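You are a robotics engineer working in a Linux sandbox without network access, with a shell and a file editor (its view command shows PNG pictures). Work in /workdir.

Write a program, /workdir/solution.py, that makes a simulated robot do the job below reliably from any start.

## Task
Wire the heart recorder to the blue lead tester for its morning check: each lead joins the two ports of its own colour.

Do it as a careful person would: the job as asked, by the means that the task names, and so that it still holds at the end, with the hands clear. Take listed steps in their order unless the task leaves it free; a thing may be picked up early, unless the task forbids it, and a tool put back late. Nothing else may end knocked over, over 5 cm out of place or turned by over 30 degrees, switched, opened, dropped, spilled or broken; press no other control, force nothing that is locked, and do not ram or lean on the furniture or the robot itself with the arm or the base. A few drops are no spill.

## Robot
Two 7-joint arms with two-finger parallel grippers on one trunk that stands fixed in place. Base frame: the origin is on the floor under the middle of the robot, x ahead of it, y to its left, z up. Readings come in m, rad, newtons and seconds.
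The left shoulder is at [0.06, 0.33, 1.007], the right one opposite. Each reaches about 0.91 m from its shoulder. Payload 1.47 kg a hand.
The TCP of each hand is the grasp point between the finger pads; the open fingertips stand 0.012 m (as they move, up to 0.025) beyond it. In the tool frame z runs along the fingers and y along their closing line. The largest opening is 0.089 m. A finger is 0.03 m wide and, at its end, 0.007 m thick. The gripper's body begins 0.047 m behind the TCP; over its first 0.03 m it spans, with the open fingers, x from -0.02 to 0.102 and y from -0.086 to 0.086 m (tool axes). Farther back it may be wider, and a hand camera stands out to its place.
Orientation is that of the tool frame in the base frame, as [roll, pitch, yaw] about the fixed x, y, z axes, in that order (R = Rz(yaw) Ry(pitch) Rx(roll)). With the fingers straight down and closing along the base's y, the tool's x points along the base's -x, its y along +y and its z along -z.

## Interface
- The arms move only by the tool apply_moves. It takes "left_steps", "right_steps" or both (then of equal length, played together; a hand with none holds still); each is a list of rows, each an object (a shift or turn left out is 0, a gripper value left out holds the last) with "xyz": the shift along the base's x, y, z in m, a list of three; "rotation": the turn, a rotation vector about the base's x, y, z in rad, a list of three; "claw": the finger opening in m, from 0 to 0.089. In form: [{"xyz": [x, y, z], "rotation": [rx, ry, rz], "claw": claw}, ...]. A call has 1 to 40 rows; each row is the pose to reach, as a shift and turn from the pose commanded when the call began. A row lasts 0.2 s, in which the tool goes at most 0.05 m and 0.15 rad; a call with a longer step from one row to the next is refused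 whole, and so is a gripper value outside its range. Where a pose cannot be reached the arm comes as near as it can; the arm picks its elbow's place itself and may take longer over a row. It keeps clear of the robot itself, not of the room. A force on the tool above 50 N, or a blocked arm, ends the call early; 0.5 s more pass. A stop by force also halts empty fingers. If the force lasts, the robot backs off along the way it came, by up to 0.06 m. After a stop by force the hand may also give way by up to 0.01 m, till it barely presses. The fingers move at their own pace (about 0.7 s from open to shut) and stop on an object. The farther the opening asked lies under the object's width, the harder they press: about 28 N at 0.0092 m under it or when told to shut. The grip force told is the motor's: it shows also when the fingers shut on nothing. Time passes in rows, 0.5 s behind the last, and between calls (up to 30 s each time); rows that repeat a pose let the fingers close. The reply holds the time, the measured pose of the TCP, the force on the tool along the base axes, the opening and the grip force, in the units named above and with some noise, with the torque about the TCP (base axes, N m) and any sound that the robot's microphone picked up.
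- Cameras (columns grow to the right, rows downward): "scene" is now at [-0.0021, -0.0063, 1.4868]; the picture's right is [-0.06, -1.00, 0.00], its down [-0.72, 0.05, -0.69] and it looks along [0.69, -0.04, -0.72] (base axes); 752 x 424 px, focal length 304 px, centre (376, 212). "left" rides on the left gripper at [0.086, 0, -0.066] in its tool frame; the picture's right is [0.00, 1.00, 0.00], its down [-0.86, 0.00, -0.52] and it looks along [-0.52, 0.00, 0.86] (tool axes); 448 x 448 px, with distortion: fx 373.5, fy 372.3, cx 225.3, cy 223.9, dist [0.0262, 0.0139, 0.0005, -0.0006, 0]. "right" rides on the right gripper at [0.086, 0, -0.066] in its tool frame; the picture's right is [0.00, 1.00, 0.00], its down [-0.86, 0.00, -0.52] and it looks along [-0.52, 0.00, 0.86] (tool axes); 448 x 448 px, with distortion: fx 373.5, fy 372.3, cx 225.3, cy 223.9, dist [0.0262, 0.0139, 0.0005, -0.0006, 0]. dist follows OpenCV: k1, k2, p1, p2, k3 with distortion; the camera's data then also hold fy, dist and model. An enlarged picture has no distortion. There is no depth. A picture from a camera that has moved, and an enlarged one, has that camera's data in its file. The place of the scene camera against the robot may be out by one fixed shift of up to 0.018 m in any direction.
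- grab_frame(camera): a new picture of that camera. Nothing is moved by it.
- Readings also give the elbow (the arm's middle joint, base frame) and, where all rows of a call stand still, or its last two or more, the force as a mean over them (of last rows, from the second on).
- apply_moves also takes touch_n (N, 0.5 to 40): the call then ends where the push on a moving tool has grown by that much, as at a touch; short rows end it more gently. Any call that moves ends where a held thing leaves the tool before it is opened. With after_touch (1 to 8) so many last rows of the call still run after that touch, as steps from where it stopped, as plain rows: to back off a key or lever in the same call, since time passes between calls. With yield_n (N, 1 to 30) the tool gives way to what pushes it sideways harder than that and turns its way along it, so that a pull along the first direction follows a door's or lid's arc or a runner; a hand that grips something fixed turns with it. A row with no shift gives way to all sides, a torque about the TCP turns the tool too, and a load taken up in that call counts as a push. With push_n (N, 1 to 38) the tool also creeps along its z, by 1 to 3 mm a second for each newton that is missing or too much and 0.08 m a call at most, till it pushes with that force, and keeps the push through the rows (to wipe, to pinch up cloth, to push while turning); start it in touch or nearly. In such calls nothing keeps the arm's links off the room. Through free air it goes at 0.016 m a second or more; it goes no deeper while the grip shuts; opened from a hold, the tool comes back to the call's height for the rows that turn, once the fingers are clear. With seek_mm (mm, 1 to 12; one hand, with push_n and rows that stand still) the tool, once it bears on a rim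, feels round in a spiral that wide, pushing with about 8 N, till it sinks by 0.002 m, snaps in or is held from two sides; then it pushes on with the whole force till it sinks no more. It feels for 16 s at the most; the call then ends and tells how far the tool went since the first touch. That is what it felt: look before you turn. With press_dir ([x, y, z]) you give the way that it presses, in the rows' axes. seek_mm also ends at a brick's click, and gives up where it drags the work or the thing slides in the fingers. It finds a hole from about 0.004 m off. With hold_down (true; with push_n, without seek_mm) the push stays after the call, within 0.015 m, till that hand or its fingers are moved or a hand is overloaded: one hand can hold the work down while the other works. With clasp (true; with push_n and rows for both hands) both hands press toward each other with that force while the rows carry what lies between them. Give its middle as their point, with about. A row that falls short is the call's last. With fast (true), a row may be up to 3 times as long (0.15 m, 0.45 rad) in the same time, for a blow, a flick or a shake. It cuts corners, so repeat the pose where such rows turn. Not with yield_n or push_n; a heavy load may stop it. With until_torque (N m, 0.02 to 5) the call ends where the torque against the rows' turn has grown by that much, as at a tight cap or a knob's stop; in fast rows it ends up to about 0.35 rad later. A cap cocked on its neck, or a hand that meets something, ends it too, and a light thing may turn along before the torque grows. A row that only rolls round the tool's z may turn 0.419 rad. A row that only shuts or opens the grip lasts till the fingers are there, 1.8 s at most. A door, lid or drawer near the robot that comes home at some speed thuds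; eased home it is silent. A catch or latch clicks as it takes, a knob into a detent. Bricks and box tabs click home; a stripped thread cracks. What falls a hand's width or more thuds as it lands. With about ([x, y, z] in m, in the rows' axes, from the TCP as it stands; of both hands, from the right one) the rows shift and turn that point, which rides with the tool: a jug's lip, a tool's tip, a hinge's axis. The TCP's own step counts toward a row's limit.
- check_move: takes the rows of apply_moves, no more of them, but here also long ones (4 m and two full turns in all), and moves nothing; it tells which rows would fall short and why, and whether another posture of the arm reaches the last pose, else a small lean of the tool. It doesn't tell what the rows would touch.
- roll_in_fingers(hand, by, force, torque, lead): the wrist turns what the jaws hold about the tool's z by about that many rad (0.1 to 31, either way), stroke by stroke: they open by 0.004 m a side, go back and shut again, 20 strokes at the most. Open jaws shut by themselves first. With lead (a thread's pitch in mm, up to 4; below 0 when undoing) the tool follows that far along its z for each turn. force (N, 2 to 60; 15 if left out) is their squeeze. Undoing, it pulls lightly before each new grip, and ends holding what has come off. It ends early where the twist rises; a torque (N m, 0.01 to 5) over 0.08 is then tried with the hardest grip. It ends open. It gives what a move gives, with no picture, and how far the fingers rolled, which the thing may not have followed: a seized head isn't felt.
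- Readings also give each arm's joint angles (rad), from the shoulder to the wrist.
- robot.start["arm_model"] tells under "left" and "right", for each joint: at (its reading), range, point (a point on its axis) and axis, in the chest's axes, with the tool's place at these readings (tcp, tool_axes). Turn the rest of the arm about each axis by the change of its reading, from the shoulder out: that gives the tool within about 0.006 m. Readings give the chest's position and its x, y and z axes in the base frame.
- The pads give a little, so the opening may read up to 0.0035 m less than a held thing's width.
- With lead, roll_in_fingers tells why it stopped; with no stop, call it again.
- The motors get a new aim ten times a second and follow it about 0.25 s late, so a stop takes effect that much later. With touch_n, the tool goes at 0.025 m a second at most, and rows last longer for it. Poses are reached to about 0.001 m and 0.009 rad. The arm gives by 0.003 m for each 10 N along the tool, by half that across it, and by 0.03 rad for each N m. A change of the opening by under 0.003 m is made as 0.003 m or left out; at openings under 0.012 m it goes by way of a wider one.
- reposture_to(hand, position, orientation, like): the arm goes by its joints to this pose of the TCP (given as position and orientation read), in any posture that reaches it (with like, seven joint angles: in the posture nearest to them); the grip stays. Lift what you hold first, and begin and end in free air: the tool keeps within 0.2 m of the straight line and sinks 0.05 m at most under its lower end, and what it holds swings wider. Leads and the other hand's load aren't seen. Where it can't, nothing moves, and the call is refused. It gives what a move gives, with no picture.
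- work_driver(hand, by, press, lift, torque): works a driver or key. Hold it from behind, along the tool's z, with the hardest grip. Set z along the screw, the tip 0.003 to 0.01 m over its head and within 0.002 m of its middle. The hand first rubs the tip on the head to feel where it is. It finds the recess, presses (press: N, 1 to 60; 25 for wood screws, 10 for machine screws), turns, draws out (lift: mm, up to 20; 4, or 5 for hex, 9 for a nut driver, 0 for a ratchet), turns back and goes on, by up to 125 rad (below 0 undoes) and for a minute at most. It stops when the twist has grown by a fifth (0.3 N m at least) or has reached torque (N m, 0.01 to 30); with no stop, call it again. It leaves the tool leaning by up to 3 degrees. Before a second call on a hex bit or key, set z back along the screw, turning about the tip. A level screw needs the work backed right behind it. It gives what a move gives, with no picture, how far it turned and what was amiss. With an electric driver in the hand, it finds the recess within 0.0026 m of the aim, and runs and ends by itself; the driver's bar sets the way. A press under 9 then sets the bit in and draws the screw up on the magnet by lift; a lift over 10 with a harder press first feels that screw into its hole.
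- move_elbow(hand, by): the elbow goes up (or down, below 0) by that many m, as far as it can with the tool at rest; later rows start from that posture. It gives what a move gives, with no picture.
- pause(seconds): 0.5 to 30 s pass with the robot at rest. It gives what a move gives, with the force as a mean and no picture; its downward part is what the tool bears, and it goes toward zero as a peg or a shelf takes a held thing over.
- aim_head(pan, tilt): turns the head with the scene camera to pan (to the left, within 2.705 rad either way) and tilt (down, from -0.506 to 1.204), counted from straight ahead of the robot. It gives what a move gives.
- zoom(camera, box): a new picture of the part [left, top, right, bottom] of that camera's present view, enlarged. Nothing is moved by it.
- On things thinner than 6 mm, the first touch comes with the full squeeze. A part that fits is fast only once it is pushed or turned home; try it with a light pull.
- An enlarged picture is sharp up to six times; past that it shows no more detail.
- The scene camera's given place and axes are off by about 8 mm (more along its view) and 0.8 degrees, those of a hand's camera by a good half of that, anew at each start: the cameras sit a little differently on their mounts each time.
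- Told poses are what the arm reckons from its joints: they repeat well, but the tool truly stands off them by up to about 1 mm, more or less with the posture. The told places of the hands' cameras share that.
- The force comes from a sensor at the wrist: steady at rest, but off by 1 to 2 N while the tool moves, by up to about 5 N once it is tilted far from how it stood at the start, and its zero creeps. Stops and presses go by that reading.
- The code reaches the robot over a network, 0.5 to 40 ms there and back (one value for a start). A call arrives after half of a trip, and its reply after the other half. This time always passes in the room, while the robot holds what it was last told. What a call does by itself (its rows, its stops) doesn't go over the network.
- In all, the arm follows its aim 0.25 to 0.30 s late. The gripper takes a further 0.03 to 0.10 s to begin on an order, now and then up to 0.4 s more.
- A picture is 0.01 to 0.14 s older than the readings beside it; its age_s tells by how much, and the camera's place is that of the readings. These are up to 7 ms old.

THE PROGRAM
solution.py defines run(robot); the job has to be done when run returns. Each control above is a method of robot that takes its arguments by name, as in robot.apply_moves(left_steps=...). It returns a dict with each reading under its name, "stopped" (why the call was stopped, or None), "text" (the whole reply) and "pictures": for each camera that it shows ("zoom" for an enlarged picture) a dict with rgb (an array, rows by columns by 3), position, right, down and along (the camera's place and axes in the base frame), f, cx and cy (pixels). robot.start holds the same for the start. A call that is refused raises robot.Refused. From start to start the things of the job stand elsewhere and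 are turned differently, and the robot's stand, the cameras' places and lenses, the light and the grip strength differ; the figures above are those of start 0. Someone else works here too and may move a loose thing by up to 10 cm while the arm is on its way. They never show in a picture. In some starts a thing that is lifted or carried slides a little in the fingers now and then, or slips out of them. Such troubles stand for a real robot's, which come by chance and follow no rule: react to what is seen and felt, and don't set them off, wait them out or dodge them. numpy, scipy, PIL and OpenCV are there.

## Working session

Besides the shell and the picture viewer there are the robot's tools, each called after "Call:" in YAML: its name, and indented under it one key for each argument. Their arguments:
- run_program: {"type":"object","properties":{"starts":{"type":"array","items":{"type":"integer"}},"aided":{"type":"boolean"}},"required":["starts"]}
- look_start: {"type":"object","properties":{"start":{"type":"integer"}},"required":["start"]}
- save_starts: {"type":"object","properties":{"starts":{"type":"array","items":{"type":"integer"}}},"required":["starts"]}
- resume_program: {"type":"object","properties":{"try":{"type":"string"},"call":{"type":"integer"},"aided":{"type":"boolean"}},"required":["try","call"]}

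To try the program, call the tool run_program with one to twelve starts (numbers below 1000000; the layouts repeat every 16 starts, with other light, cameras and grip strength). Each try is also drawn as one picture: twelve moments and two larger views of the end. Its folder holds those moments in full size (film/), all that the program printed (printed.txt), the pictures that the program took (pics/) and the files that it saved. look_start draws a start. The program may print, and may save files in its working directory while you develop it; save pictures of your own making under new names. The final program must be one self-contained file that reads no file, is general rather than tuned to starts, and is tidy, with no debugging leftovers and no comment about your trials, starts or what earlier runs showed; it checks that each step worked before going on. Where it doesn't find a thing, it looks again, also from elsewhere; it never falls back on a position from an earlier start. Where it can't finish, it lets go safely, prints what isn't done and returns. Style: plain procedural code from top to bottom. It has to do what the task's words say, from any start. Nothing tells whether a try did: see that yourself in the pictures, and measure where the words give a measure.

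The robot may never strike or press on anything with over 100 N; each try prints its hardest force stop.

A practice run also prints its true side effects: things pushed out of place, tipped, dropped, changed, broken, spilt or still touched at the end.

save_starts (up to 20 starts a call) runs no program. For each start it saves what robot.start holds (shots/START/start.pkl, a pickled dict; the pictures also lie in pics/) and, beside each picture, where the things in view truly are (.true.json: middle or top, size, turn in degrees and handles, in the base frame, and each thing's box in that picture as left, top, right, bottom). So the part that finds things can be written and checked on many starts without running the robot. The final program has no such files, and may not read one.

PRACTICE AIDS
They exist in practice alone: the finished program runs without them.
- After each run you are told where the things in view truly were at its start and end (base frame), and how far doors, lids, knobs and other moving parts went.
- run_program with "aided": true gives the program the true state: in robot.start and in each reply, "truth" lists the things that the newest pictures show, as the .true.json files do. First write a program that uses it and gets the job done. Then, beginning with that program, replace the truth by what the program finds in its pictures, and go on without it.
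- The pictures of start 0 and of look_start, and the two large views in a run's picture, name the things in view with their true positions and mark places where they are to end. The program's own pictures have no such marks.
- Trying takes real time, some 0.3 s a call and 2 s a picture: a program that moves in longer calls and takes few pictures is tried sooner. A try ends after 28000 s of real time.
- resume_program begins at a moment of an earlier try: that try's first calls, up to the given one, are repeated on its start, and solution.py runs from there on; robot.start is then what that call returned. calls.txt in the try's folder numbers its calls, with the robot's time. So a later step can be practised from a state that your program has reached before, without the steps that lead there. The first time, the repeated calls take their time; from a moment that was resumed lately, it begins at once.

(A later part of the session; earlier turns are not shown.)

```bash
cd /workdir/dev && cat sum.py last.py && python3 sum.py 047 | cut -c1-240; python3 last.py 047
```

```text
import sys,re,glob
# one line for each go at a plug
for d in sys.argv[1:]:
  for f in sorted(glob.glob('/workdir/runs/%s*/log.txt'%d),key=lambda f:(f.split('/')[-2][:3],int(f.split('start')[1].split('/')[0]))):
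    print('==',f.split('/')[-2]); cur=None; probes=0; h='0'
    for l in open(f):
        s=l.strip()
        g=lambda k:(re.search(k+r':(\[[^\]]*\]|[^,}]*)',s) or [0,'?'])[1]
        if s.startswith('= next_plug'):
            cur=['%-5s'%g('colour'),'%.3f,%.3f'%tuple(eval(g('middle'))[:2]),'ASIDE' if s.endswith('True]') else '']; probes=0
        elif s.startswith('> see_to_plug') or s.startswith('> draw_into_view'):
            cur=cur or ['UNSEEN']; cur.append(s.split()[2]); h=None
        elif s.startswith('< survey') and s.split()[2] not in '3': print('     survey',s.split()[2])
        elif s.startswith('< look_closely'): cur.append('nolook' if 'None' in s else 's'+g('score')[1:4]); h=g('heading')
        elif s.startswith('> take_hold'): cur.append(('h%d tw%.0f'%(float(h)*57.3,((float(g('heading'))-float(h))*57.3+180)%360-180) if h and h!='?' else '')+(' CABLE%s(%.3f,%.3f)'%('-LOW'*(float(g('lean'))>0.8),*eval(g('pinch'))[:2]) if float(g('radius'))<0.003 else '')+' c%.0f/%.0f'%(float(g('clutter')),float(g('cost'))))
        elif s.startswith('= touch_down') and cur is not None: cur.append('z'+('%.1f'%(1000*float(s.split('d=')[1])) if 'd=' in s else 'None'))
        elif s.startswith('< take_hold'): cur.append(s.split()[2])
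        elif s.startswith('hang'): cur.append('g%.1f'%(1000*float(s.split()[3])))
        elif s.startswith('< face_port') and 'False' in s: cur.append('NOFACE')
        elif s.startswith('< carry') and 'False' in s: cur.append('NOCARRY')
        elif re.match(r'press (3.5|4.0)',s): probes+=1
        elif s.startswith('< find_hole'): cur.append('p%d f%s'%(probes-1,'None' if 'None' in s else '%.1f'%(1000*float(s.split()[2]))))
        elif re.match(r'press (1\d|8)',s): cur.append('>%s'%(s.split('[')[1].split(',')[0]))
        elif s.startswith('twist'): cur.append('~%s'%(s.split('[')[1].split(',')[0]))
        elif s.startswith('> reseat'): cur=['RESEAT',s.split()[2]]
        elif s.startswith('< reseat'): print('  ',*cur); cur=None
        elif s.startswith('regrip'): cur.append('R')
        elif 'heard: snap' in s and cur: cur.append('*')
        elif s.startswith('< push_home') and 'False' in s: cur.append('NOSNAP')
        elif s.startswith('< plug_in'): cur.append('OK' if 'True' in s else 'FAIL')
        elif s.startswith(('> lay_down','> draw_along')): cur.append('LAY')
        elif s.startswith('< draw_out'): cur.append('OUT'+s.split()[2])
        elif s.startswith('> carry') and cur and cur[-1]=='LAY': cur.append('(%.3f,%.3f h%d)'%(*eval(s[8:s.index(']')+1])[:2],57.3*float(s[s.index(']')+1:].split()[0])))
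        elif s.startswith('< see_to_plug') or s.startswith('< draw_into_view'): print('  ',*cur); cur=None
        elif s.startswith('!!') or s.startswith('END') or 'Error' in s or s.startswith('Refused'): print('    ',s[:260])
    if cur: print('  ',*cur,'...')
import sys,glob,cv2,numpy as np
# the last three pictures of each try, side by side
rows=[]
for d in sorted(glob.glob('/workdir/runs/%s*'%sys.argv[1]),key=lambda f:int(f.split('start')[1])):
    if len(sys.argv)>2 and d.split('start')[1] not in sys.argv[2:]: continue
    fs=sorted(glob.glob(d+'/pics/*right.png'),key=lambda f:int(f.split('/')[-1].split('_')[0]))[-3:]
    r=np.hstack([cv2.imread(f)[:300] for f in fs]); cv2.putText(r,d.split('/')[-1],(5,290),0,0.7,(0,255,255),2); rows.append(r)
cv2.imwrite('/workdir/dev/a.png',np.vstack(rows))
== 047_start7007
     !! high hop 3 True [0.5635, 0.0043, 0.8861]
   black 0.666,-0.259  #41 s.73 h-86 tw32 c0/11 z0.2 loose g12.4 LAY (0.646,-0.268 h-63) z8.4
   black 0.653,-0.279  #70 s.78 h-63 tw0 c0/0 z0.0 firm g12.4 p1 f-1.3 >5.0 R >4.0 ~5.3 ~6.8 * ~8.4 ~9.4 OK
   white 0.574,-0.235  #129 s.77 h-90 tw0 c3/3 z0.5 firm g12.4 p1 f-0.6 >6.3 R >2.1 ~3.9 ~5.8 * ~8.3 ~8.6 OK
   red   0.616,-0.289  #188 s.70 h-83 tw0 c0/0 z0.4 firm g12.4 p1 f-1.4 >5.0 R >1.9 ~3.7 ~4.7 ~6.6 * ~8.3 ~9.0 OK
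   green 0.602,-0.423  #245 s.63 h-81 tw0 c0/0 z-0.1 firm g12.4 p1 f-1.0 >6.4 R >2.0 ~3.2 ~3.5 ~4.4 ~5.3 ~6.2 * ~7.1 ~8.6 OK
     !! high hop 3 True [0.6503, 0.1227, 0.8704]
   black 0.658,0.135  #307 s.71 h76 tw-24 c1/11 z2.1 loose g12.4 LAY (0.631,0.139 h62) z8.6
     !! high hop 2 True [0.5343, -0.0582, 0.871]
   green 0.549,-0.026  #338 s.73 h66 tw8 c5/6 z4.7 loose g12.4 LAY (0.627,0.049 h62) z6.4
     !! high hop 2 True [0.6237, 0.0229, 0.871]
   green 0.633,0.057  #371 s.84 h75 tw-16 c0/1 z2.3 loose g12.0 LAY (0.612,0.040 h62) z3.1
     !! high hop 2 True [0.6047, 0.0161, 0.871]
   green 0.616,0.049  #402 s.78 h72 tw0 c0/0 z1.8 firm g12.0 p1 f0.9 >7.1 R >3.1 ~4.4 ~6.3 ~7.5 * ~9.1 ~9.3 OK
     !! high hop 2 True [0.5773, -0.021, 0.9106]
   black 0.635,0.148  #465 s.79 h63 tw0 c0/0 z2.0 loose g12.4 LAY (0.564,0.151 h62) z2.5
     !! high hop 2 True [0.5649, 0.0558, 0.871]
   red   0.565,0.091  #496 s.67 h89 tw0 c1/1 z2.7 loose g12.4 LAY (0.597,-0.001 h87) z3.3
     !! high hop 2 True [0.5828, -0.0206, 0.871]
   red   0.597,0.011  #528 s.71 h67 tw0 c0/0 z1.6 firm g12.4 p1 f0.4 >6.5 R * >9.2 ~10.7 OK
     !! high hop 2 True [0.5511, -0.0393, 0.9106]
     !! big tuck #606 2 [0.6066, 0.0962, 0.825] [1.34, 0.84, -0.72, 1.72, -0.19, 0.29, 1.14] [0.94, 0.71, -0.25, 1.66, -0.87, 0.44, 1.57]
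   white 0.592,0.122  #587 s.48 h72 tw0 c0/0 z2.0 firm g12.4 p1 f1.2 >7.8 R >4.4 ~5.9 ~6.8 ~8.5 * ~9.8 ~10.9 OK
     !! high hop 2 True [0.5332, -0.0217, 0.9109]
   black 0.560,0.150  #653 s.82 h80 tw0 c0/0 z2.0 loose g12.4 LAY (0.587,0.160 h62) z2.6
     !! high hop 2 True [0.553, -0.0073, 0.9106]
   black 0.591,0.171  #684 s.75 h76 tw-8 c0/1 z2.2 loose g12.0 LAY (0.624,0.170 h37) z2.2
     !! high hop 2 True [0.5742, -0.0032, 0.9106]
   black 0.628,0.175  #717 s.82 h68 tw16 c0/3 z2.2 loose g12.4 LAY (0.615,0.150 h37) z1.6
     !! high hop 3 True [0.6162, 0.1504, 0.8737]
   black 0.623,0.160  #749 s.75 h56 tw-16 c0/2 z1.7 firm g12.0 p1 f0.7 >6.9 R * >7.8 ~8.8 OK
     END t=1590.7 calls=809 real=2794 cpu=132
== 047_start13008
   black 0.656,-0.271  #41 s.72 h-81 tw35 CABLE(0.642,-0.223) c1/20 z0.3 loose g2.3 LAY (0.548,-0.254 h-44) z-0.6
     !! high hop 3 True [0.6563, -0.3542, 0.8735]
   red   0.655,-0.344  #72 s.79 h-84 tw0 c0/8 z0.3 loose g12.5 LAY (0.619,-0.250 h-69) z11.0
   black 0.572,-0.304  #104 s.74 h-69 tw0 c0/0 z0.2 firm g12.5 p1 f-0.9 >5.4 R >1.7 ~3.6 ~4.3 ~6.3 ~7.5 * ~8.5 ~9.4 OK
   white 0.582,-0.242  #164 s.69 h-99 tw0 c0/0 z-0.2 firm g12.5 p1 f-1.3 >5.2 R >1.0 ~2.4 ~3.4 ~3.9 ~5.0 * ~6.5 ~7.7 OK
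   green 0.531,-0.346  #226 s.83 h-95 tw0 c0/0 z-0.2 firm g12.5 p1 f-0.8 >5.4 R >0.9 ~3.0 ~4.1 ~5.8 * ~7.1 ~8.0 OK
   red   0.617,-0.344  #288 s.80 h-81 tw0 c0/0 z0.2 firm g12.5 p1 f0.3 >7.7 R >1.6 ~2.7 ~3.2 ~3.6 ~4.0 ~5.3 * ~6.4 ~7.5 OK
     !! high hop 2 True [0.5993, 0.02, 0.8724]
     !! #378 ROOM -0.039 apply_moves [-0.21, 0.74, 0.8, 2.07, -0.74, 0.01, -0.11]
   red   0.618,0.050  #350 s.69 h58 tw0 c1/1 z-0.7 firm g12.5 NOFACE FAIL LAY (0.539,0.068 h66) z9.9
   white 0.575,0.129  #395 nolook
     !! high hop 2 True [0.5363, 0.0481, 0.8724]
     !! #443 apply_moves [0.6619, -0.0384, 0.8014] [-1.6, -0.7, -1.5] 0.0122 stopped in row 3 (right hand): the held thing left the tool; the commanded pose is now the measured one ['stopped in row 3 (right hand): the held thing left the to
     !! #447 apply_moves [0.6626, -0.0383, 0.8029] [-2.5, -0.6, -1.0] 0.0122 stopped in row 3 (right hand): the held thing left the tool; the commanded pose is now the measured one ['stopped in row 3 (right hand): the held thing left the to
     !! #450 apply_moves [0.6673, -0.0383, 0.8037] [-1.0, 0.6, -1.5] 0.0122 stopped in row 40 (right hand): the held thing left the tool; the commanded pose is now the measured one ['stopped in row 40 (right hand): the held thing left the t
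     !! #451 apply_moves [0.6678, -0.0422, 0.8026] [-2.8, -0.7, -3.3] 0.0122 stopped in row 5 (right hand): the held thing left the tool; the commanded pose is now the measured one ['stopped in row 5 (right hand): the held thing left the to
     !! #455 apply_moves [0.6709, -0.042, 0.8032] [-2.3, 0.7, -2.2] 0.0122 stopped in row 4 (right hand): the held thing left the tool; the commanded pose is now the measured one ['stopped in row 4 (right hand): the held thing left the tool
   red   0.543,0.082  #402 s.58 h78 tw0 c0/0 z-0.9 firm g12.5 p1 f-0.0 >7.1 R >3.1 ~3.7 ~5.2 ~7.8 ~8.2 ~8.9 * ~10.5 ~11.5 OK
     survey 6
   green 0.543,0.035  #482 s.80 h74 tw0 c1/1 z1.7 firm g12.5 p1 f0.3 >7.9 R >2.6 ~4.3 ~4.8 ~6.0 * ~7.7 ~8.7 OK
     survey 6
   black 0.693,-0.064  #558 nolook
     survey 6
     !! high hop 2 True [0.5654, -0.0374, 0.8751]
   black 0.694,-0.064  #580 nolook  CABLE(0.565,-0.033) c0/47 z-0.4 loose g2.3 LAY (0.545,-0.157 h92) zNone
     !! high hop 3 True [0.6287, -0.0484, 0.8738]
     !! high hop 4 True [0.6056, -0.0568, 0.8751]
   black 0.678,-0.063  #615 s.59 h-42 tw59 CABLE(0.610,-0.056) c5/27 z3.3 loose g2.7 LAY (0.560,0.029 h41) NOCARRY z9.1
     !! high hop 4 True [0.6124, -0.0503, 0.8751]
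   black 0.670,-0.081  #652 s.69 h-63 tw67 CABLE(0.617,-0.050) c4/40 z0.1 loose g2.7 LAY (0.567,0.035 h41) NOCARRY zNone
     !! high hop 4 True [0.6146, -0.0468, 0.8718]
     !! detour #708 [0.5876, -0.048, 0.8608] None
     !! big tuck #709 2 [0.5876, -0.048, 0.8608] [0.64, 0.56, 0.17, 1.79, 1.91, -0.55, -1.43] [1.42, 0.53, -0.89, 2.24, -0.0, -0.04, 0.66]
   black 0.670,-0.076  #687 s.61 h-62 tw65 CABLE-LOW(0.629,-0.046) c4/29 z-0.2 loose g2.7 LAY (0.575,0.042 h41) NOCARRY zNone
     !! high hop 4 True [0.5451, -0.0515, 0.8751]
     !! detour #750 [0.5092, -0.1961, 0.9314] [0.5092, -0.1161, 0.9314]
     !! #754 ROOM -0.047 apply_moves [2.61, -0.25, -2.09, 1.98, -0.25, 1.05, 0.33]
     !! #755 ROOM -0.047 apply_moves [2.61, -0.25, -2.09, 1.98, -0.25, 1.05, 0.32]
   black 0.668,-0.075  #724 s.80 h-63 tw81 CABLE(0.549,-0.050) c0/33 z-0.1 loose g1.9 LAY (0.525,-0.192 h17) zNone
     !! high hop 2 True [0.5504, 0.0839, 0.8724]
   white 0.564,0.116  #764 s.66 h68 tw0 c0/0 z-0.7 firm g12.5 p1 f-0.2 >6.1 R * >7.1 ~8.7 OK
   black 0.623,-0.105  #824 s.70 h-62 tw8 c0/2 z0.3 firm g12.5 p1 f-0.2 >7.2 R >2.4 ~4.3 ~5.9 * ~7.9 ~8.3 OK
     END t=1735.6 calls=883 real=3484 cpu=160
== 047_start13010
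     !! high hop 2 True [0.5855, -0.3433, 0.9304]
   green 0.669,-0.192  #38 s.80 h90 tw-24 c6/18 z3.8 loose g12.5 LAY (0.568,-0.167 h66) z8.5
     !! high hop 2 True [0.5314, -0.2254, 0.9603]
     survey 6
     !! high hop 2 True [0.5958, -0.0485, 0.9305]
   red   0.630,-0.112  #87 s.83 h88 tw0 c0/1 z0.4 firm g12.5 p1 f0.2 >6.5 R >4.8 * ~8.5 ~9.6 OK
     survey 6
     !! high hop 2 True [0.5645, -0.1964, 0.871]
   green 0.569,-0.162  #163 s.72 h82 tw0 c0/0 z0.4 firm g12.5 p1 f0.5 >7.9 R >2.7 ~4.6 * ~7.0 ~8.1 OK
     !! high hop 2 True [0.5634, -0.1759, 0.9104]
   black 0.594,0.001  #221 s.76 h98 tw0 c0/0 z0.7 firm g12.5 p1 f0.7 >7.0 R >3.0 ~4.6 ~7.1 * ~8.6 ~8.8 OK
     !! high hop 2 True [0.528, -0.1991, 0.9106]
   white 0.541,-0.034  #284 s.62 h96 tw0 c0/0 z0.6 firm g12.5 p1 f0.3 >6.3 R >3.4 ~5.6 * ~8.3 ~9.2 OK
   white 0.572,-0.413  #346 s.79 h-92 tw0 c1/1 z0.8 firm g12.5 p1 f1.2 >7.7 R >2.1 ~3.7 ~4.3 ~5.1 ~5.9 ~6.8 * ~7.9 ~8.8 OK
     !! #419 apply_moves [0.6323, -0.4216, 0.8242] [0.0, 0.3, -0.3] 0.0 stopped in row 1 (right hand): the held thing left the tool; the commanded pose is now the measured one ['stopped in row 1 (right hand): the held thing left the tool; t
     !! HAUL stopped [0.5945, -0.4358, 0.825] -1.3124 F0 [0.0, 0.7, -0.4] | STOP ho0.241 dj0.15 F[0.0, 0.3, -0.3]
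   red   0.648,-0.425  #406 s.75 h-113 tw40 c4/15 z4.0 loose g11.7 LAY (0.595,-0.436 h-75) NOCARRY
   black 0.660,-0.383  #431 s.78 h-48 tw0 c0/1 z0.5 firm g12.5 p1 f-0.7 >5.4 R >4.8 * ~7.8 ~8.8 OK
   red   0.626,-0.418  #486 s.78 h-45 tw0 c4/4 z3.3 loose g12.5 LAY (0.572,-0.423 h-50) z3.7
   red   0.585,-0.428  #514 s.73 h-77 tw0 c0/0 z0.6 firm g12.5 p1 f-2.1 >1.8 ~3.5 ~4.5 R >4.8 ~6.4 ~7.5 ~9.0 * ~10.3 ~10.5 OK
   green 0.638,-0.474  #577 s.73 h-67 tw0 c0/0 z0.6 firm g12.5 p1 f0.0 >6.8 R >4.3 ~6.8 * ~9.7 ~9.9 OK
     END t=1208.3 calls=633 real=2411 cpu=112
== 047_start13011
   black 0.659,-0.272  #41 s.75 h-89 tw40 c0/10 z1.8 loose g12.4 LAY (0.590,-0.334 h-42) z6.0
   white 0.586,-0.287  #69 s.75 h-88 tw0 c0/0 z0.4 firm g12.4 p1 f0.1 >7.3 R >1.0 ~2.6 ~3.4 ~3.9 ~4.3 ~5.7 * ~6.9 ~7.9 OK
   black 0.594,-0.337  #132 s.73 h-61 tw0 c0/0 z0.2 firm g12.0 p1 f-0.7 >6.9 R >1.9 ~3.2 ~4.7 ~6.0 * ~7.3 ~7.8 OK
   red   0.629,-0.268  #191 s.74 h-82 tw0 c0/0 z0.1 firm g12.4 p1 f0.5 >7.8 R >2.1 ~3.0 ~3.8 ~5.6 * ~7.5 ~7.9 OK
   green 0.558,-0.394  #249 s.71 h-87 tw0 c0/0 z0.5 firm g12.4 p1 f0.9 >7.4 R >4.4 ~7.5 * ~9.7 ~10.1 OK
   red   0.627,0.110  #306 s.84 h85 tw0 c1/2 z0.3 firm g12.4 p1 f0.6 >7.6 R >3.1 ~4.8 ~6.8 * ~8.8 ~9.2 OK
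     !! high hop 2 True [0.5868, -0.0165, 0.8714]
   black 0.615,0.004 ASIDE #368 s.82 h35 tw0 c0/0 z0.4 firm g12.4 LAY (0.620,0.084 h62) zNone
     !! high hop 2 True [0.5169, -0.032, 0.8714]
   green 0.525,0.002  #398 s.81 h75 tw0 c5/5 z3.5 loose g12.4 LAY (0.590,0.045 h87) z4.7
     !! high hop 2 True [0.5871, 0.0186, 0.8714]
   green 0.588,0.054  #429 s.81 h86 tw0 c0/0 z0.4 firm g12.0 p1 f0.9 >7.4 R >4.9 * ~9.1 ~9.3 OK
     !! high hop 2 True [0.6128, 0.0453, 0.8714]
   black 0.625,0.078  #492 s.77 h68 tw16 c0/3 z0.3 firm g12.4 p1 f-0.4 >6.2 R >4.2 ~5.7 ~7.3 * ~9.4 ~9.9 OK
     !! high hop 2 True [0.5599, 0.0733, 0.8714]
   white 0.573,0.106  #556 s.79 h70 tw0 c0/0 z0.1 firm g12.4 p1 f-0.1 >6.5 R >2.7 ~5.2 * ~7.6 ~8.5 OK
     END t=1250.2 calls=619 real=2407 cpu=87
== 047_start13012
     survey 6
     !! high hop 3 True [0.6285, 0.0071, 0.8729]
     !! high hop 3 True [0.6274, 0.0202, 0.8738]
     !! high hop 4 True [0.6264, 0.0332, 0.8748]
     !! detour #85 [0.602, -0.0356, 0.9311] None
   red   0.630,0.029  #55 s.77 h101 tw-148 c0/23 z0.4 loose g12.4 LAY (0.603,-0.051 h-89) z1.8
     survey 6
     !! high hop 2 True [0.6004, -0.0885, 0.8721]
   red   0.600,-0.053  #110 s.77 h93 tw0 c3/3 z3.1 loose g12.4 LAY (0.587,0.060 h90) z3.6
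     survey 6
     !! high hop 2 True [0.5514, -0.0141, 0.8721]
   green 0.551,0.021  #157 s.71 h93 tw0 c2/2 z2.5 loose g12.4 LAY (0.542,-0.001 h90) z2.9
     survey 6
   red   0.587,0.069  #203 s.74 h92 tw0 c0/0 z-0.1 firm g12.4 p1 f-0.0 >7.2 R * >8.0 ~8.3 OK
     survey 6
     !! high hop 2 True [0.5419, -0.0257, 0.8721]
     !! big tuck #292 2 [0.5682, -0.0168, 0.8263] [0.24, 0.48, 0.45, 2.0, 1.76, -0.06, -2.01] [-0.08, 0.53, 0.66, 2.27, 0.24, -0.23, -0.66]
   green 0.542,0.009  #277 s.80 h91 tw0 c1/1 z0.0 firm g12.4 p1 f0.8 >7.8 R >3.7 ~5.6 ~6.8 ~8.3 * ~10.0 ~10.3 OK
     survey 6
   white 0.534,0.198  #356 s.47 h96 tw0 c0/0 z-0.2 firm g12.4 p1 f1.4 >8.0 R >3.2 * ~6.7 ~8.1 OK
   black 0.591,0.158  #417 s.67 h98 tw0 c0/1 z0.1 firm g12.4 p1 f-0.6 >6.1 R >3.4 ~5.5 * ~8.3 ~8.7 OK
   black 0.634,-0.230  #478 s.70 h-97 tw24 c2/4 z-0.0 firm g12.4 p1 f-3.0 >4.3 R >2.1 ~4.6 * ~6.5 ~7.4 OK
< truncated lines 187-198 >
... f-0.2 >7.0 R >3.8 * ~7.1 ~8.0 OK
   red   0.602,-0.348  #282 s.72 h-83 tw0 c0/1 z0.3 firm g12.5 p1 f-1.0 >6.5 R >3.1 ~6.1 * ~8.2 ~8.5 OK
   red   0.612,-0.007  #338 s.71 h81 tw0 c2/2 z3.3 loose g12.5 LAY (0.590,0.005 h86) z4.1
     !! high hop 2 True [0.5875, -0.0177, 0.8714]
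     !! big tuck #382 2 [0.6019, -0.0265, 0.8253] [0.37, 0.56, 0.36, 2.03, 1.14, -0.33, -1.06] [0.65, 0.5, -0.13, 2.2, 0.05, -0.25, 0.07]
   red   0.592,0.017  #366 s.76 h82 tw0 c0/0 z0.3 firm g12.5 p1 f-0.4 >7.2 R >2.8 * ~5.8 ~7.5 OK
     !! high hop 2 True [0.5809, -0.0122, 0.9109]
   black 0.628,0.168  #426 s.69 h105 tw-24 c0/2 z0.8 firm g12.5 p1 f-3.5 >2.8 R >0.5 ~1.9 ~3.1 ~4.7 * ~6.3 ~6.7 OK
     !! high hop 2 True [0.5409, -0.0405, 0.9111]
   white 0.579,0.123  #491 s.78 h73 tw0 c0/0 z0.3 firm g12.5 p1 f-0.7 >6.3 R >3.8 * ~7.8 ~8.3 OK
     !! high hop 2 True [0.5399, 0.0102, 0.8714]
   green 0.544,0.045  #553 s.67 h83 tw0 c0/0 z-0.0 firm g12.5 p1 f-0.5 >6.9 R >3.1 ~4.2 ~6.6 * ~8.5 ~8.7 OK
     END t=1180.1 calls=616 real=2238 cpu=85
== 047_start13015
     !! high hop 3 True [0.5891, -0.3516, 0.8731]
     !! detour #33 [0.5879, -0.3513, 0.9294] None
     !! big tuck #34 2 [0.5879, -0.3513, 0.9294] [-1.78, 0.07, 1.66, 2.51, -0.46, -0.06, 0.32] [1.59, 0.11, -1.5, 2.43, 1.05, 0.03, -0.91]
     !! high hop 5 True [0.5791, -0.2616, 0.8731]
     !! high hop 4 True [0.4925, -0.2074, 0.9902]
     !! high hop 3 True [0.648, -0.3145, 0.8739]
   black 0.661,-0.371  #52 s.72 h-87 tw41 CABLE(0.651,-0.318) c0/22 z0.3 loose g1.6 LAY (0.566,-0.349 h-41) z0.5
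     !! high hop 3 True [0.6548, -0.4554, 0.8723]
   white 0.657,-0.443  #86 s.65 h-93 tw0 c0/8 z0.3 loose g12.4 LAY (0.576,-0.426 h-91) z11.0
   white 0.572,-0.434  #118 s.68 h-98 tw0 c0/0 z0.5 firm g12.4 p1 f0.0 >6.9 R >2.3 ~3.8 ~5.6 * ~7.7 ~7.9 OK
   black 0.605,-0.396  #179 s.68 h-52 tw0 c0/0 z0.2 firm g12.4 p1 f0.4 >6.6 R >3.4 ~4.7 ~5.6 ~7.0 ~7.8 * ~8.8 ~9.7 OK
   red   0.618,-0.348  #237 s.81 h-89 tw0 c0/1 z0.3 firm g12.4 p1 f0.1 >7.6 R >2.7 ~3.8 ~4.7 ~5.8 ~7.0 * ~8.6 ~9.2 OK
   green 0.539,-0.453  #297 s.79 h-88 tw0 c0/0 z0.2 firm g12.4 p1 f0.4 >6.6 R >2.5 ~4.3 ~5.8 ~6.6 ~7.6 ~8.8 ~9.8 * ~10.7 ~11.7 OK
     !! high hop 2 True [0.4926, -0.3976, 0.9902]
     !! high hop 2 True [0.6768, -0.0559, 0.8712]
   white 0.698,-0.028  #363 s.37 h53 tw-8 CABLE(0.675,-0.062) c0/17 z0.2 loose g2.4 LAY (0.589,-0.019 h91) zNone
     !! high hop 2 True [0.5735, -0.1433, 0.911]
   red   0.618,0.019  #405 s.75 h83 tw0 c0/0 z0.5 firm g12.4 p1 f0.2 >6.4 R >2.3 ~3.9 ~4.5 ~5.7 * ~7.4 ~8.9 OK
     !! high hop 2 True [0.5241, -0.094, 0.8712]
   green 0.531,-0.060  #467 s.79 h77 tw0 c2/2 z0.3 firm g12.4 p1 f-0.2 >6.7 R >4.5 ~6.5 ~8.5 * ~10.2 ~10.3 OK
     !! high hop 2 True [0.5993, -0.1532, 0.9109]
   black 0.670,-0.001  #529 s.77 h59 tw-8 c2/3 z0.5 firm g12.4 p1 f-0.4 >6.7 R >3.2 ~4.8 ~6.0 ~7.3 * ~8.6 ~9.9 OK
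     !! high hop 2 True [0.5799, -0.0097, 0.8712]
   white 0.591,0.023  #588 s.64 h71 tw0 c0/0 z0.3 firm g12.4 p1 f0.7 >8.1 R >4.4 * ~7.7 ~8.8 OK
     END t=1351.7 calls=649 real=2520 cpu=92
== 047_start13016
     !! high hop 4 True [0.5377, -0.3233, 0.9902]
     !! high hop 2 True [0.6335, -0.4757, 0.8739]
     !! high hop 3 True [0.6479, -0.3449, 0.8742]
     !! high hop 3 True [0.6625, -0.2136, 0.8739]
     !! high hop 3 True [0.6984, -0.5515, 0.8726]
   black 0.700,-0.541  #48 s.74 h-90 tw-8 c0/9 z0.5 loose g12.3 LAY (0.633,-0.550 h-93) z10.4
   black 0.631,-0.558  #78 s.79 h-99 tw0 c0/0 z0.2 firm g12.3 p1 f-0.6 >7.4 R >2.0 ~3.6 ~4.2 ~5.9 * ~7.7 ~8.0 OK
     !! high hop 2 True [0.6962, -0.1358, 0.8714]
   black 0.724,-0.114  #140 s.79 h39 tw9 CABLE(0.707,-0.127) c0/16 z0.5 loose g10.9 LAY (0.641,-0.094 h45) z3.4
     !! high hop 2 True [0.5376, -0.1334, 0.9904]
     !! high hop 2 True [0.561, -0.2101, 0.8714]
   green 0.561,-0.175  #173 s.79 h110 tw0 c1/1 z0.1 firm g12.3 p1 f-0.0 >7.2 R >1.6 ~3.5 ~5.0 * ~6.9 ~8.0 OK
     !! high hop 2 True [0.6034, -0.2374, 0.9111]
   black 0.658,-0.072  #233 s.82 h52 tw0 c0/0 z0.3 firm g12.3 p1 f0.4 >7.7 R >3.7 ~6.8 * ~9.1 ~9.3 OK
     !! high hop 2 True [0.5733, -0.2283, 0.9112]
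   red   0.591,-0.051  #290 s.78 h107 tw0 c2/2 z0.1 firm g12.3 p1 f0.0 >6.1 R >3.6 ~5.4 ~6.1 ~7.9 * ~9.5 ~9.6 OK
     !! high hop 2 True [0.5951, -0.2341, 0.9109]
   white 0.625,-0.059  #354 s.65 h89 tw0 c0/0 z0.2 firm g12.3 p1 f0.9 >8.1 R >3.6 * ~7.5 ~8.2 OK
     !! high hop 3 True [0.6665, -0.4954, 0.8726]
   red   0.675,-0.488  #415 s.68 h-109 tw-32 c0/11 z1.3 loose g12.3 LAY (0.643,-0.501 h-93) z10.6
   white 0.609,-0.451  #446 s.76 h-92 tw0 c5/5 z3.1 loose g12.3 LAY (0.618,-0.419 h-93) z3.8
   red   0.642,-0.512  #475 s.62 h-102 tw0 c0/0 z0.4 firm g12.3 p1 f0.2 >6.7 R >2.4 ~3.9 ~5.1 ~6.0 ~7.4 * ~8.9 ~9.4 OK
   white 0.619,-0.430  #536 s.74 h-91 tw0 c0/0 z0.5 firm g12.3 p1 f0.3 >7.2 R >4.5 ~6.8 * ~9.1 ~9.3 OK
   green 0.596,-0.528  #596 s.77 h-101 tw0 c0/0 z0.4 firm g12.3 p1 f0.4 >7.6 R >3.7 * ~6.6 ~8.4 OK
     END t=1288.6 calls=654 real=2353 cpu=94
== 047_start13017
     !! high hop 3 True [0.5845, -0.379, 0.882]
     !! big tuck #18 2 [0.5848, -0.3794, 0.9255] [-1.76, 0.12, 1.59, 2.52, -0.36, -0.07, 0.16] [1.47, 0.09, -1.44, 2.41, 1.15, 0.05, -1.06]
     !! high hop 5 True [0.5276, -0.3254, 0.9855]
     !! high hop 4 True [0.5476, -0.4754, 0.9898]
   black 0.699,-0.485  #48 s.73 h-89 tw31 CABLE-LOW(0.691,-0.454) c6/24 z4.3 loose g1.9 LAY (0.635,-0.485 h-39) z0.6
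   red   0.696,-0.564  #86 s.76
     !! high hop 3 True [0.6943, -0.4461, 0.8702]
   red   0.695,-0.565  #98 s.75 h-96 tw44 CABLE-LOW(0.703,-0.457) c0/33 z0.8 loose g2.4 LAY (0.580,-0.394 h-52) z0.0
   black 0.656,-0.517  #135 s.67 h-58 tw0 c1/1 z4.7 loose g12.0 LAY (0.591,-0.536 h-89) z5.6
   black 0.591,-0.546  #166 s.75 h-88 tw0 c0/0 z0.9 firm g12.5 p1 f-1.4 >4.8 R >1.5 ~2.6 ~3.4 ~4.0 ~5.6 * ~6.8 ~8.0 OK
     !! high hop 2 True [0.6178, -0.1587, 0.9304]
     !! high hop 3 True [0.7059, -0.1664, 0.8705]
     !! high hop 4 True [0.7039, -0.1501, 0.8703]
     !! big tuck #241 3 [0.7033, -0.1499, 0.9298] [0.34, 0.79, 0.26, 1.13, 2.27, -0.83, -2.0] [1.02, 0.52, -0.78, 1.92, -0.08, 0.24, 0.69]
     !! high hop 6 True [0.702, -0.1338, 0.8702]
   black 0.708,-0.147  #228 s.71 h102 tw-164 c1/27 z1.3 loose g12.5 LAY (0.656,-0.171 h-86) z7.2
     !! high hop 2 True [0.657, -0.121, 0.8708]
   red   0.666,-0.087  #270 s.74 h75 tw0 c0/0 z0.5 firm g12.5 p1 f0.5 >6.5 R >3.6 ~5.4 ~6.8 * ~9.0 ~9.5 OK
     !! high hop 2 True [0.61, -0.3301, 0.9306]
     !! high hop 3 True [0.6686, -0.1641, 0.8715]
   black 0.673,-0.151  #331 s.74 h123 tw24 c0/10 z1.6 loose g12.5 LAY (0.653,-0.159 h68) z11.7
     !! high hop 2 True [0.5681, -0.3423, 0.93]
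   green 0.589,-0.175  #367 s.63 h93 tw0 c1/1 z0.7 firm g12.5 p1 f0.1 >7.9 R >2.9 ~5.1 * ~7.6 ~8.0 OK
     !! high hop 2 True [0.6, -0.3214, 0.9303]
   black 0.652,-0.133  #427 s.68 h112 tw-16 c0/1 z1.0 firm g12.0 p1 f-0.8 >6.1 R >3.6 ~5.4 * ~7.3 ~8.7 OK
     !! high hop 2 True [0.6004, -0.2112, 0.9106]
   white 0.627,-0.045  #488 s.59 h91 tw0 c0/0 z0.6 firm g12.5 p1 f-0.0 >7.4 R >1.5 ~3.4 ~4.8 * ~7.0 ~7.7 OK
   red   0.672,-0.459 ASIDE #552 s.86 h-84 tw24 c0/2 z1.3 firm g12.5 LAY (0.647,-0.487 h-39) z3.0
   white 0.630,-0.433  #580 s.61 h-87 tw0 c3/4 z0.9 firm g12.5 p1 f-1.1 >6.3 R >2.0 ~3.3 ~4.1 ~4.6 ~5.6 ~6.6 * ~7.5 ~8.7 OK
     !! high hop 2 True [0.5278, -0.3246, 0.9898]
   red   0.663,-0.499  #644 s.77 h-93 tw24 c0/2 z1.3 firm g12.5 p1 f-1.5 >5.4 R >2.5 ~4.1 ~4.7 ~5.5 * ~7.5 ~8.6 OK
   green 0.617,-0.528  #704 s.71 h-77 tw0 c0/0 z0.8 firm g12.5 p1 f-0.5 >5.7 R >3.2 ~4.4 ~5.9 ~6.9 ~7.5 * ~8.8 ~9.3 OK
     END t=1565.5 calls=765 real=2857 cpu=123
== 047_start13020
     !! high hop 3 True [0.6497, 0.1063, 0.8709]
   black 0.658,0.115  #41 s.62 h90 tw-40 c3/17 z2.5 None g0.0
     !! high hop 3 True [0.6468, 0.0733, 0.8709]
     !! detour #80 [0.5885, 0.0968, 0.8253] [0.5885, 0.1768, 0.8253]
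   black 0.660,0.116  #65 s.83 h76 tw-20 CABLE-LOW(0.655,0.085) c0/20 z0.5 loose g1.9 LAY (0.539,0.134 h38) z-0.5
     !! high hop 2 True [0.5413, -0.0494, 0.8714]
     !! big tuck #120 2 [0.5899, -0.0045, 0.8256] [0.16, 0.67, 0.69, 1.92, 1.38, -0.49, -1.43] [0.74, 0.5, -0.18, 2.19, 0.05, -0.24, 0.1]
   green 0.541,-0.014  #103 s.75 h111 tw0 c2/2 z0.7 firm g12.0 p1 f-8.7 >-3.0 ~-0.3 R * >3.2 ~4.3 OK
   red   0.624,0.120  #167 s.56 h87 tw0 c1/2 z1.0 firm g12.4 p1 f-3.0 >4.5 R >1.2 ~3.1 ~4.6 * ~6.2 ~7.4 OK
     !! high hop 2 True [0.6051, 0.0721, 0.8714]
   black 0.605,0.107  #231 s.64 h100 tw-8 c0/1 z0.7 firm g12.4 p1 f-0.5 >7.0 R >2.8 * ~6.6 ~7.4 OK
     !! high hop 2 True [0.5588, 0.0612, 0.8714]
     !! big tuck #313 2 [0.6044, 0.092, 0.8254] [1.46, 0.92, -0.85, 1.75, 0.23, 0.26, 0.82] [0.96, 0.69, -0.28, 1.69, -0.86, 0.4, 1.54]
   white 0.563,0.096  #293 s.73 h82 tw0 c0/0 z0.4 firm g12.4 p1 f-0.6 >6.8 R >2.9 ~5.6 ~6.7 ~8.4 * ~9.8 ~10.7 OK
     !! high hop 3 True [0.5894, -0.1712, 0.8724]
     !! high hop 3 True [0.59, -0.1784, 0.873]
     !! big tuck #381 3 [0.6342, -0.2095, 0.8248] [0.58, 0.46, -0.26, 2.01, 2.09, 0.03, -1.94] [0.37, 0.45, -0.32, 2.27, -0.67, -0.34, 0.61]
   black 0.588,-0.193  #358 s.58 h-163 tw-40 c0/12 z1.2 loose g12.4 LAY (0.652,-0.217 h-42) z5.0
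   white 0.555,-0.242  #402 s.75 h-88 tw0 c1/1 z0.1 firm g12.4 p1 f-1.4 >5.5 R >1.7 ~3.3 ~5.3 * ~6.6 ~7.4 OK
     !! big tuck #475 3 [0.6365, -0.2151, 0.826] [0.74, 0.56, -0.42, 1.87, 2.5, -0.14, -2.06] [0.7, 0.47, -0.45, 2.31, 0.17, -0.26, 0.2]
   black 0.655,-0.202  #462 s.59 h19 tw0 c0/0 z2.7 loose g12.7 LAY (0.651,-0.226 h-42) z3.2
   red   0.638,-0.282  #496 s.76 h-68 tw0 c1/1 z0.1 firm g12.4 p1 f-0.1 >6.8 R >3.6 ~6.1 * ~8.5 ~8.6 OK
   black 0.705,0.310  #554 nolook
     !! high hop 2 True [0.6271, -0.2183, 0.8714]
     !! #571 ROOM -0.036 apply_moves [0.03, 0.27, 0.22, 2.21, 1.24, -0.1, -1.22]
   black 0.662,-0.213  #561 s.38 h-176 tw40 c0/26 z1.4 loose g7.2 LAY (0.623,-0.223 h-67) z10.1
     !! high hop 2 True [0.6437, -0.182, 0.8714]
     !! detour #611 [0.639, -0.1904, 0.871] [0.639, -0.1504, 0.871]
     !! #612 ROOM -0.042 apply_moves [-0.02, 0.38, 0.26, 2.01, 1.02, 0.48, -1.7]
   black 0.633,-0.199  #600 s.40 h59 tw0 c9/17 z12.8 None g18.7
   green 0.596,-0.249  #623 s.84 h-19 tw0 c0/0 z0.2 firm g12.0 p1 f0.2 >6.5 R >3.6 ~5.0 ~5.7 ~6.0 ~7.2 ~8.3 * ~9.5 ~10.0 OK
   black 0.706,0.310  #681 nolook
     survey 6
   black 0.629,-0.205  #703 nolook  CABLE(0.622,-0.193) c0/39 z4.9 None g0.0
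     !! #736 ROOM -0.040 reposture_to [0.12, 0.09, 0.07, 2.4, -0.03, -0.04, 0.02]
     !! high hop 4 True [0.614, -0.2206, 0.8742]
   black 0.638,-0.205  #729 nolook  CABLE(0.618,-0.220) c0/18 z3.2 loose g2.9 LAY (0.580,-0.206 h-42) z3.0
   black 0.609,-0.209  #768 s.26 h5 tw0 c0/0 z0.5 firm g12.4 p1 f0.3 >7.2 R >1.5 ~3.0 ~3.5 ~4.0 ~4.3 ~5.0 ~5.5 * ~7.2 ~8.2 OK
     END t=1609.8 calls=834 real=3256 cpu=137
== 047_start13022
   black 0.650,-0.268  #41 s.69 h-91 tw40 c0/9 z1.1 loose g12.3 LAY (0.616,-0.290 h-44) z2.5
   black 0.618,-0.290  #69 s.75 h-51 tw0 c0/0 z0.6 firm g12.1 p1 f-0.9 >6.8 R >1.4 ~2.9 ~3.3 ~4.3 * ~5.8 ~7.6 OK
   white 0.583,-0.325  #127 s.74 h-88 tw0 c0/0 z0.1 firm g12.3 p1 f0.6 >7.2 R >3.2 ~5.2 * ~7.8 ~9.3 OK
   green 0.523,-0.277  #185 s.78 h-88 tw0 c0/0 z0.2 firm g12.3 p1 f1.1 >8.6 R >0.9 ~2.4 ~3.0 ~3.5 ~5.0 * ~5.9 ~7.4 OK
     !! #287 apply_moves [0.6682, -0.2314, 0.7925] [1.3, -0.1, -0.3] 0.0121 stopped in row 9 (right hand): the held thing left the tool; the commanded pose is now the measured one ['stopped in row 9 (right hand): the held thing left the too
     !! #288 ROOM -0.039 apply_moves [0.06, 0.6, 0.01, 2.18, -0.35, -0.39, 0.64]
     !! #289 ROOM -0.040 apply_moves [0.04, 0.6, 0.03, 2.18, -0.32, -0.38, 0.6]
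     !! #290 ROOM -0.041 apply_moves [0.04, 0.61, 0.05, 2.18, -0.28, -0.37, 0.56]
     !! #291 ROOM -0.046 apply_moves [0.01, 0.61, 0.08, 2.18, -0.27, -0.37, 0.53]
     !! #292 ROOM -0.044 apply_moves [0.01, 0.61, 0.09, 2.18, -0.22, -0.38, 0.5]
     !! #293 ROOM -0.045 apply_moves [0.0, 0.61, 0.11, 2.17, -0.2, -0.35, 0.47]
     !! #294 ROOM -0.046 apply_moves [-0.0, 0.62, 0.11, 2.17, -0.2, -0.38, 0.47]
     !! #295 ROOM -0.045 apply_moves [0.0, 0.62, 0.1, 2.17, -0.19, -0.38, 0.47]
     !! #296 ROOM -0.053 apply_moves [-0.04, 0.51, 0.14, 2.26, -0.22, -0.36, 0.48]
   red   0.601,-0.236  #245 s.51 h-89 tw16 c0/2 z0.6 firm g12.3 p1 f-1.0 >5.1 R >1.0 ~1.9 ~2.6 ~3.7 ~4.5 ~5.6 * ~6.8 ~8.0 OK
   green 0.523,-0.030  #305 s.82 h116 tw0 c5/5 z3.3 loose g12.3 LAY (0.618,-0.013 h86) z3.6
     !! high hop 2 True [0.617, -0.0368, 0.8713]
     !! big tuck #353 2 [0.6127, -0.0092, 0.8247] [0.18, 0.59, 0.51, 1.98, 1.11, -0.17, -1.34] [0.17, 0.57, 0.45, 2.08, 0.5, -0.18, -0.76]
   green 0.620,-0.002  #337 s.71 h83 tw0 c1/1 z-0.0 firm g12.3 p1 f-0.8 >6.1 R >2.2 ~3.6 ~4.7 ~5.3 ~6.9 * ~8.4 ~8.5 OK
     !! high hop 2 True [0.5574, 0.0231, 0.8713]
   white 0.575,0.053 ASIDE #404 s.76 h60 tw0 c0/0 z-0.4 firm g12.3 LAY (0.632,0.127 h61) zNone
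     !! high hop 2 True [0.5548, -0.0541, 0.9109]
   red   0.586,0.105  #436 s.80 h88 tw0 c0/0 z-0.2 firm g12.3 p1 f-0.4 >6.5 R >3.4 ~6.2 * ~8.2 ~8.2 OK
   white 0.629,0.103 ASIDE #499 s.81 h76 tw0 c0/0 z-0.3 firm g12.3 LAY (0.632,0.127 h61) zNone
     !! high hop 3 True [0.6498, 0.0738, 0.874]
   black 0.660,0.081  #531 s.81 h44 tw-24 c1/4 z0.5 firm g12.1 p1 f-3.8 >3.4 R >0.9 ~2.3 ~4.1 * ~5.5 ~7.1 OK
     !! high hop 2 True [0.5699, -0.0404, 0.9111]
   white 0.620,0.124  #591 s.75 h70 tw-24 c0/2 z0.3 firm g12.1 p1 f-1.6 >5.4 R >2.4 ~4.5 * ~6.8 ~7.7 OK
     END t=1283.5 calls=652 real=2619 cpu=97
== 047_start13023
   black 0.665,-0.262  #40 s.64 h-86 tw32 c0/11 z1.9 loose g12.3 LAY (0.645,-0.260 h-63) z8.8
   black 0.648,-0.269  #69 s.79 h-63 tw0 c0/0 z1.0 firm g12.3 p1 f0.1 >6.8 R >1.4 ~3.3 ~3.9 ~4.3 ~5.2 * ~7.0 ~8.4 OK
   white 0.573,-0.237  #127 s.81 h-94 tw0 c2/2 z1.6 firm g12.3 p1 f0.3 >7.0 R >3.8 ~6.8 * ~8.6 ~8.7 OK
   red   0.615,-0.291  #185 s.68 h-80 tw0 c0/0 z1.3 firm g12.3 p1 f0.8 >7.4 R >2.1 ~3.6 ~4.9 ~5.4 ~6.6 ~7.6 * ~8.3 ~9.4 OK
   green 0.601,-0.424  #244 s.73 h-82 tw0 c0/0 z1.2 firm g12.3 p1 f1.2 >8.8 R >2.9 ~4.4 ~4.8 ~6.5 * ~8.1 ~8.6 OK
     !! high hop 3 True [0.6508, 0.1251, 0.8697]
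   black 0.660,0.136  #305 s.72 h76 tw-24 c0/11 z0.3 loose g12.3 LAY (0.632,0.136 h62) z7.2
     !! high hop 2 True [0.5343, -0.0597, 0.8702]
     !! big tuck #350 3 [0.5575, -0.0293, 0.8241] [0.47, 0.45, 0.18, 1.95, 2.37, -0.06, -2.44] [0.23, 0.43, 0.3, 2.35, -0.02, -0.31, -0.17]
   green 0.549,-0.028  #336 s.84 h65 tw-8 c0/1 z1.7 firm g12.0 p1 f-0.5 >6.2 R >3.8 ~6.1 * ~8.4 ~8.7 OK
     !! high hop 2 True [0.5664, 0.0555, 0.8702]
   red   0.566,0.090  #400 s.78 h91 tw0 c0/0 z1.1 firm g12.3 p1 f0.9 >7.3 R * >7.6 ~8.9 OK
     !! high hop 2 True [0.5808, -0.0252, 0.91]
   black 0.640,0.142  #463 s.85 h63 tw0 c0/0 z0.5 firm g12.3 p1 f-0.6 >6.5 R >3.0 ~4.8 ~6.9 * ~8.6 ~9.0 OK
     !! high hop 2 True [0.5517, -0.0445, 0.9099]
   white 0.593,0.115  #526 s.77 h72 tw0 c0/0 z0.9 firm g12.3 p1 f-1.1 >6.9 R >2.8 ~4.4 * ~7.1 ~7.9 OK
     END t=1163.3 calls=590 real=2222 cpu=80
```

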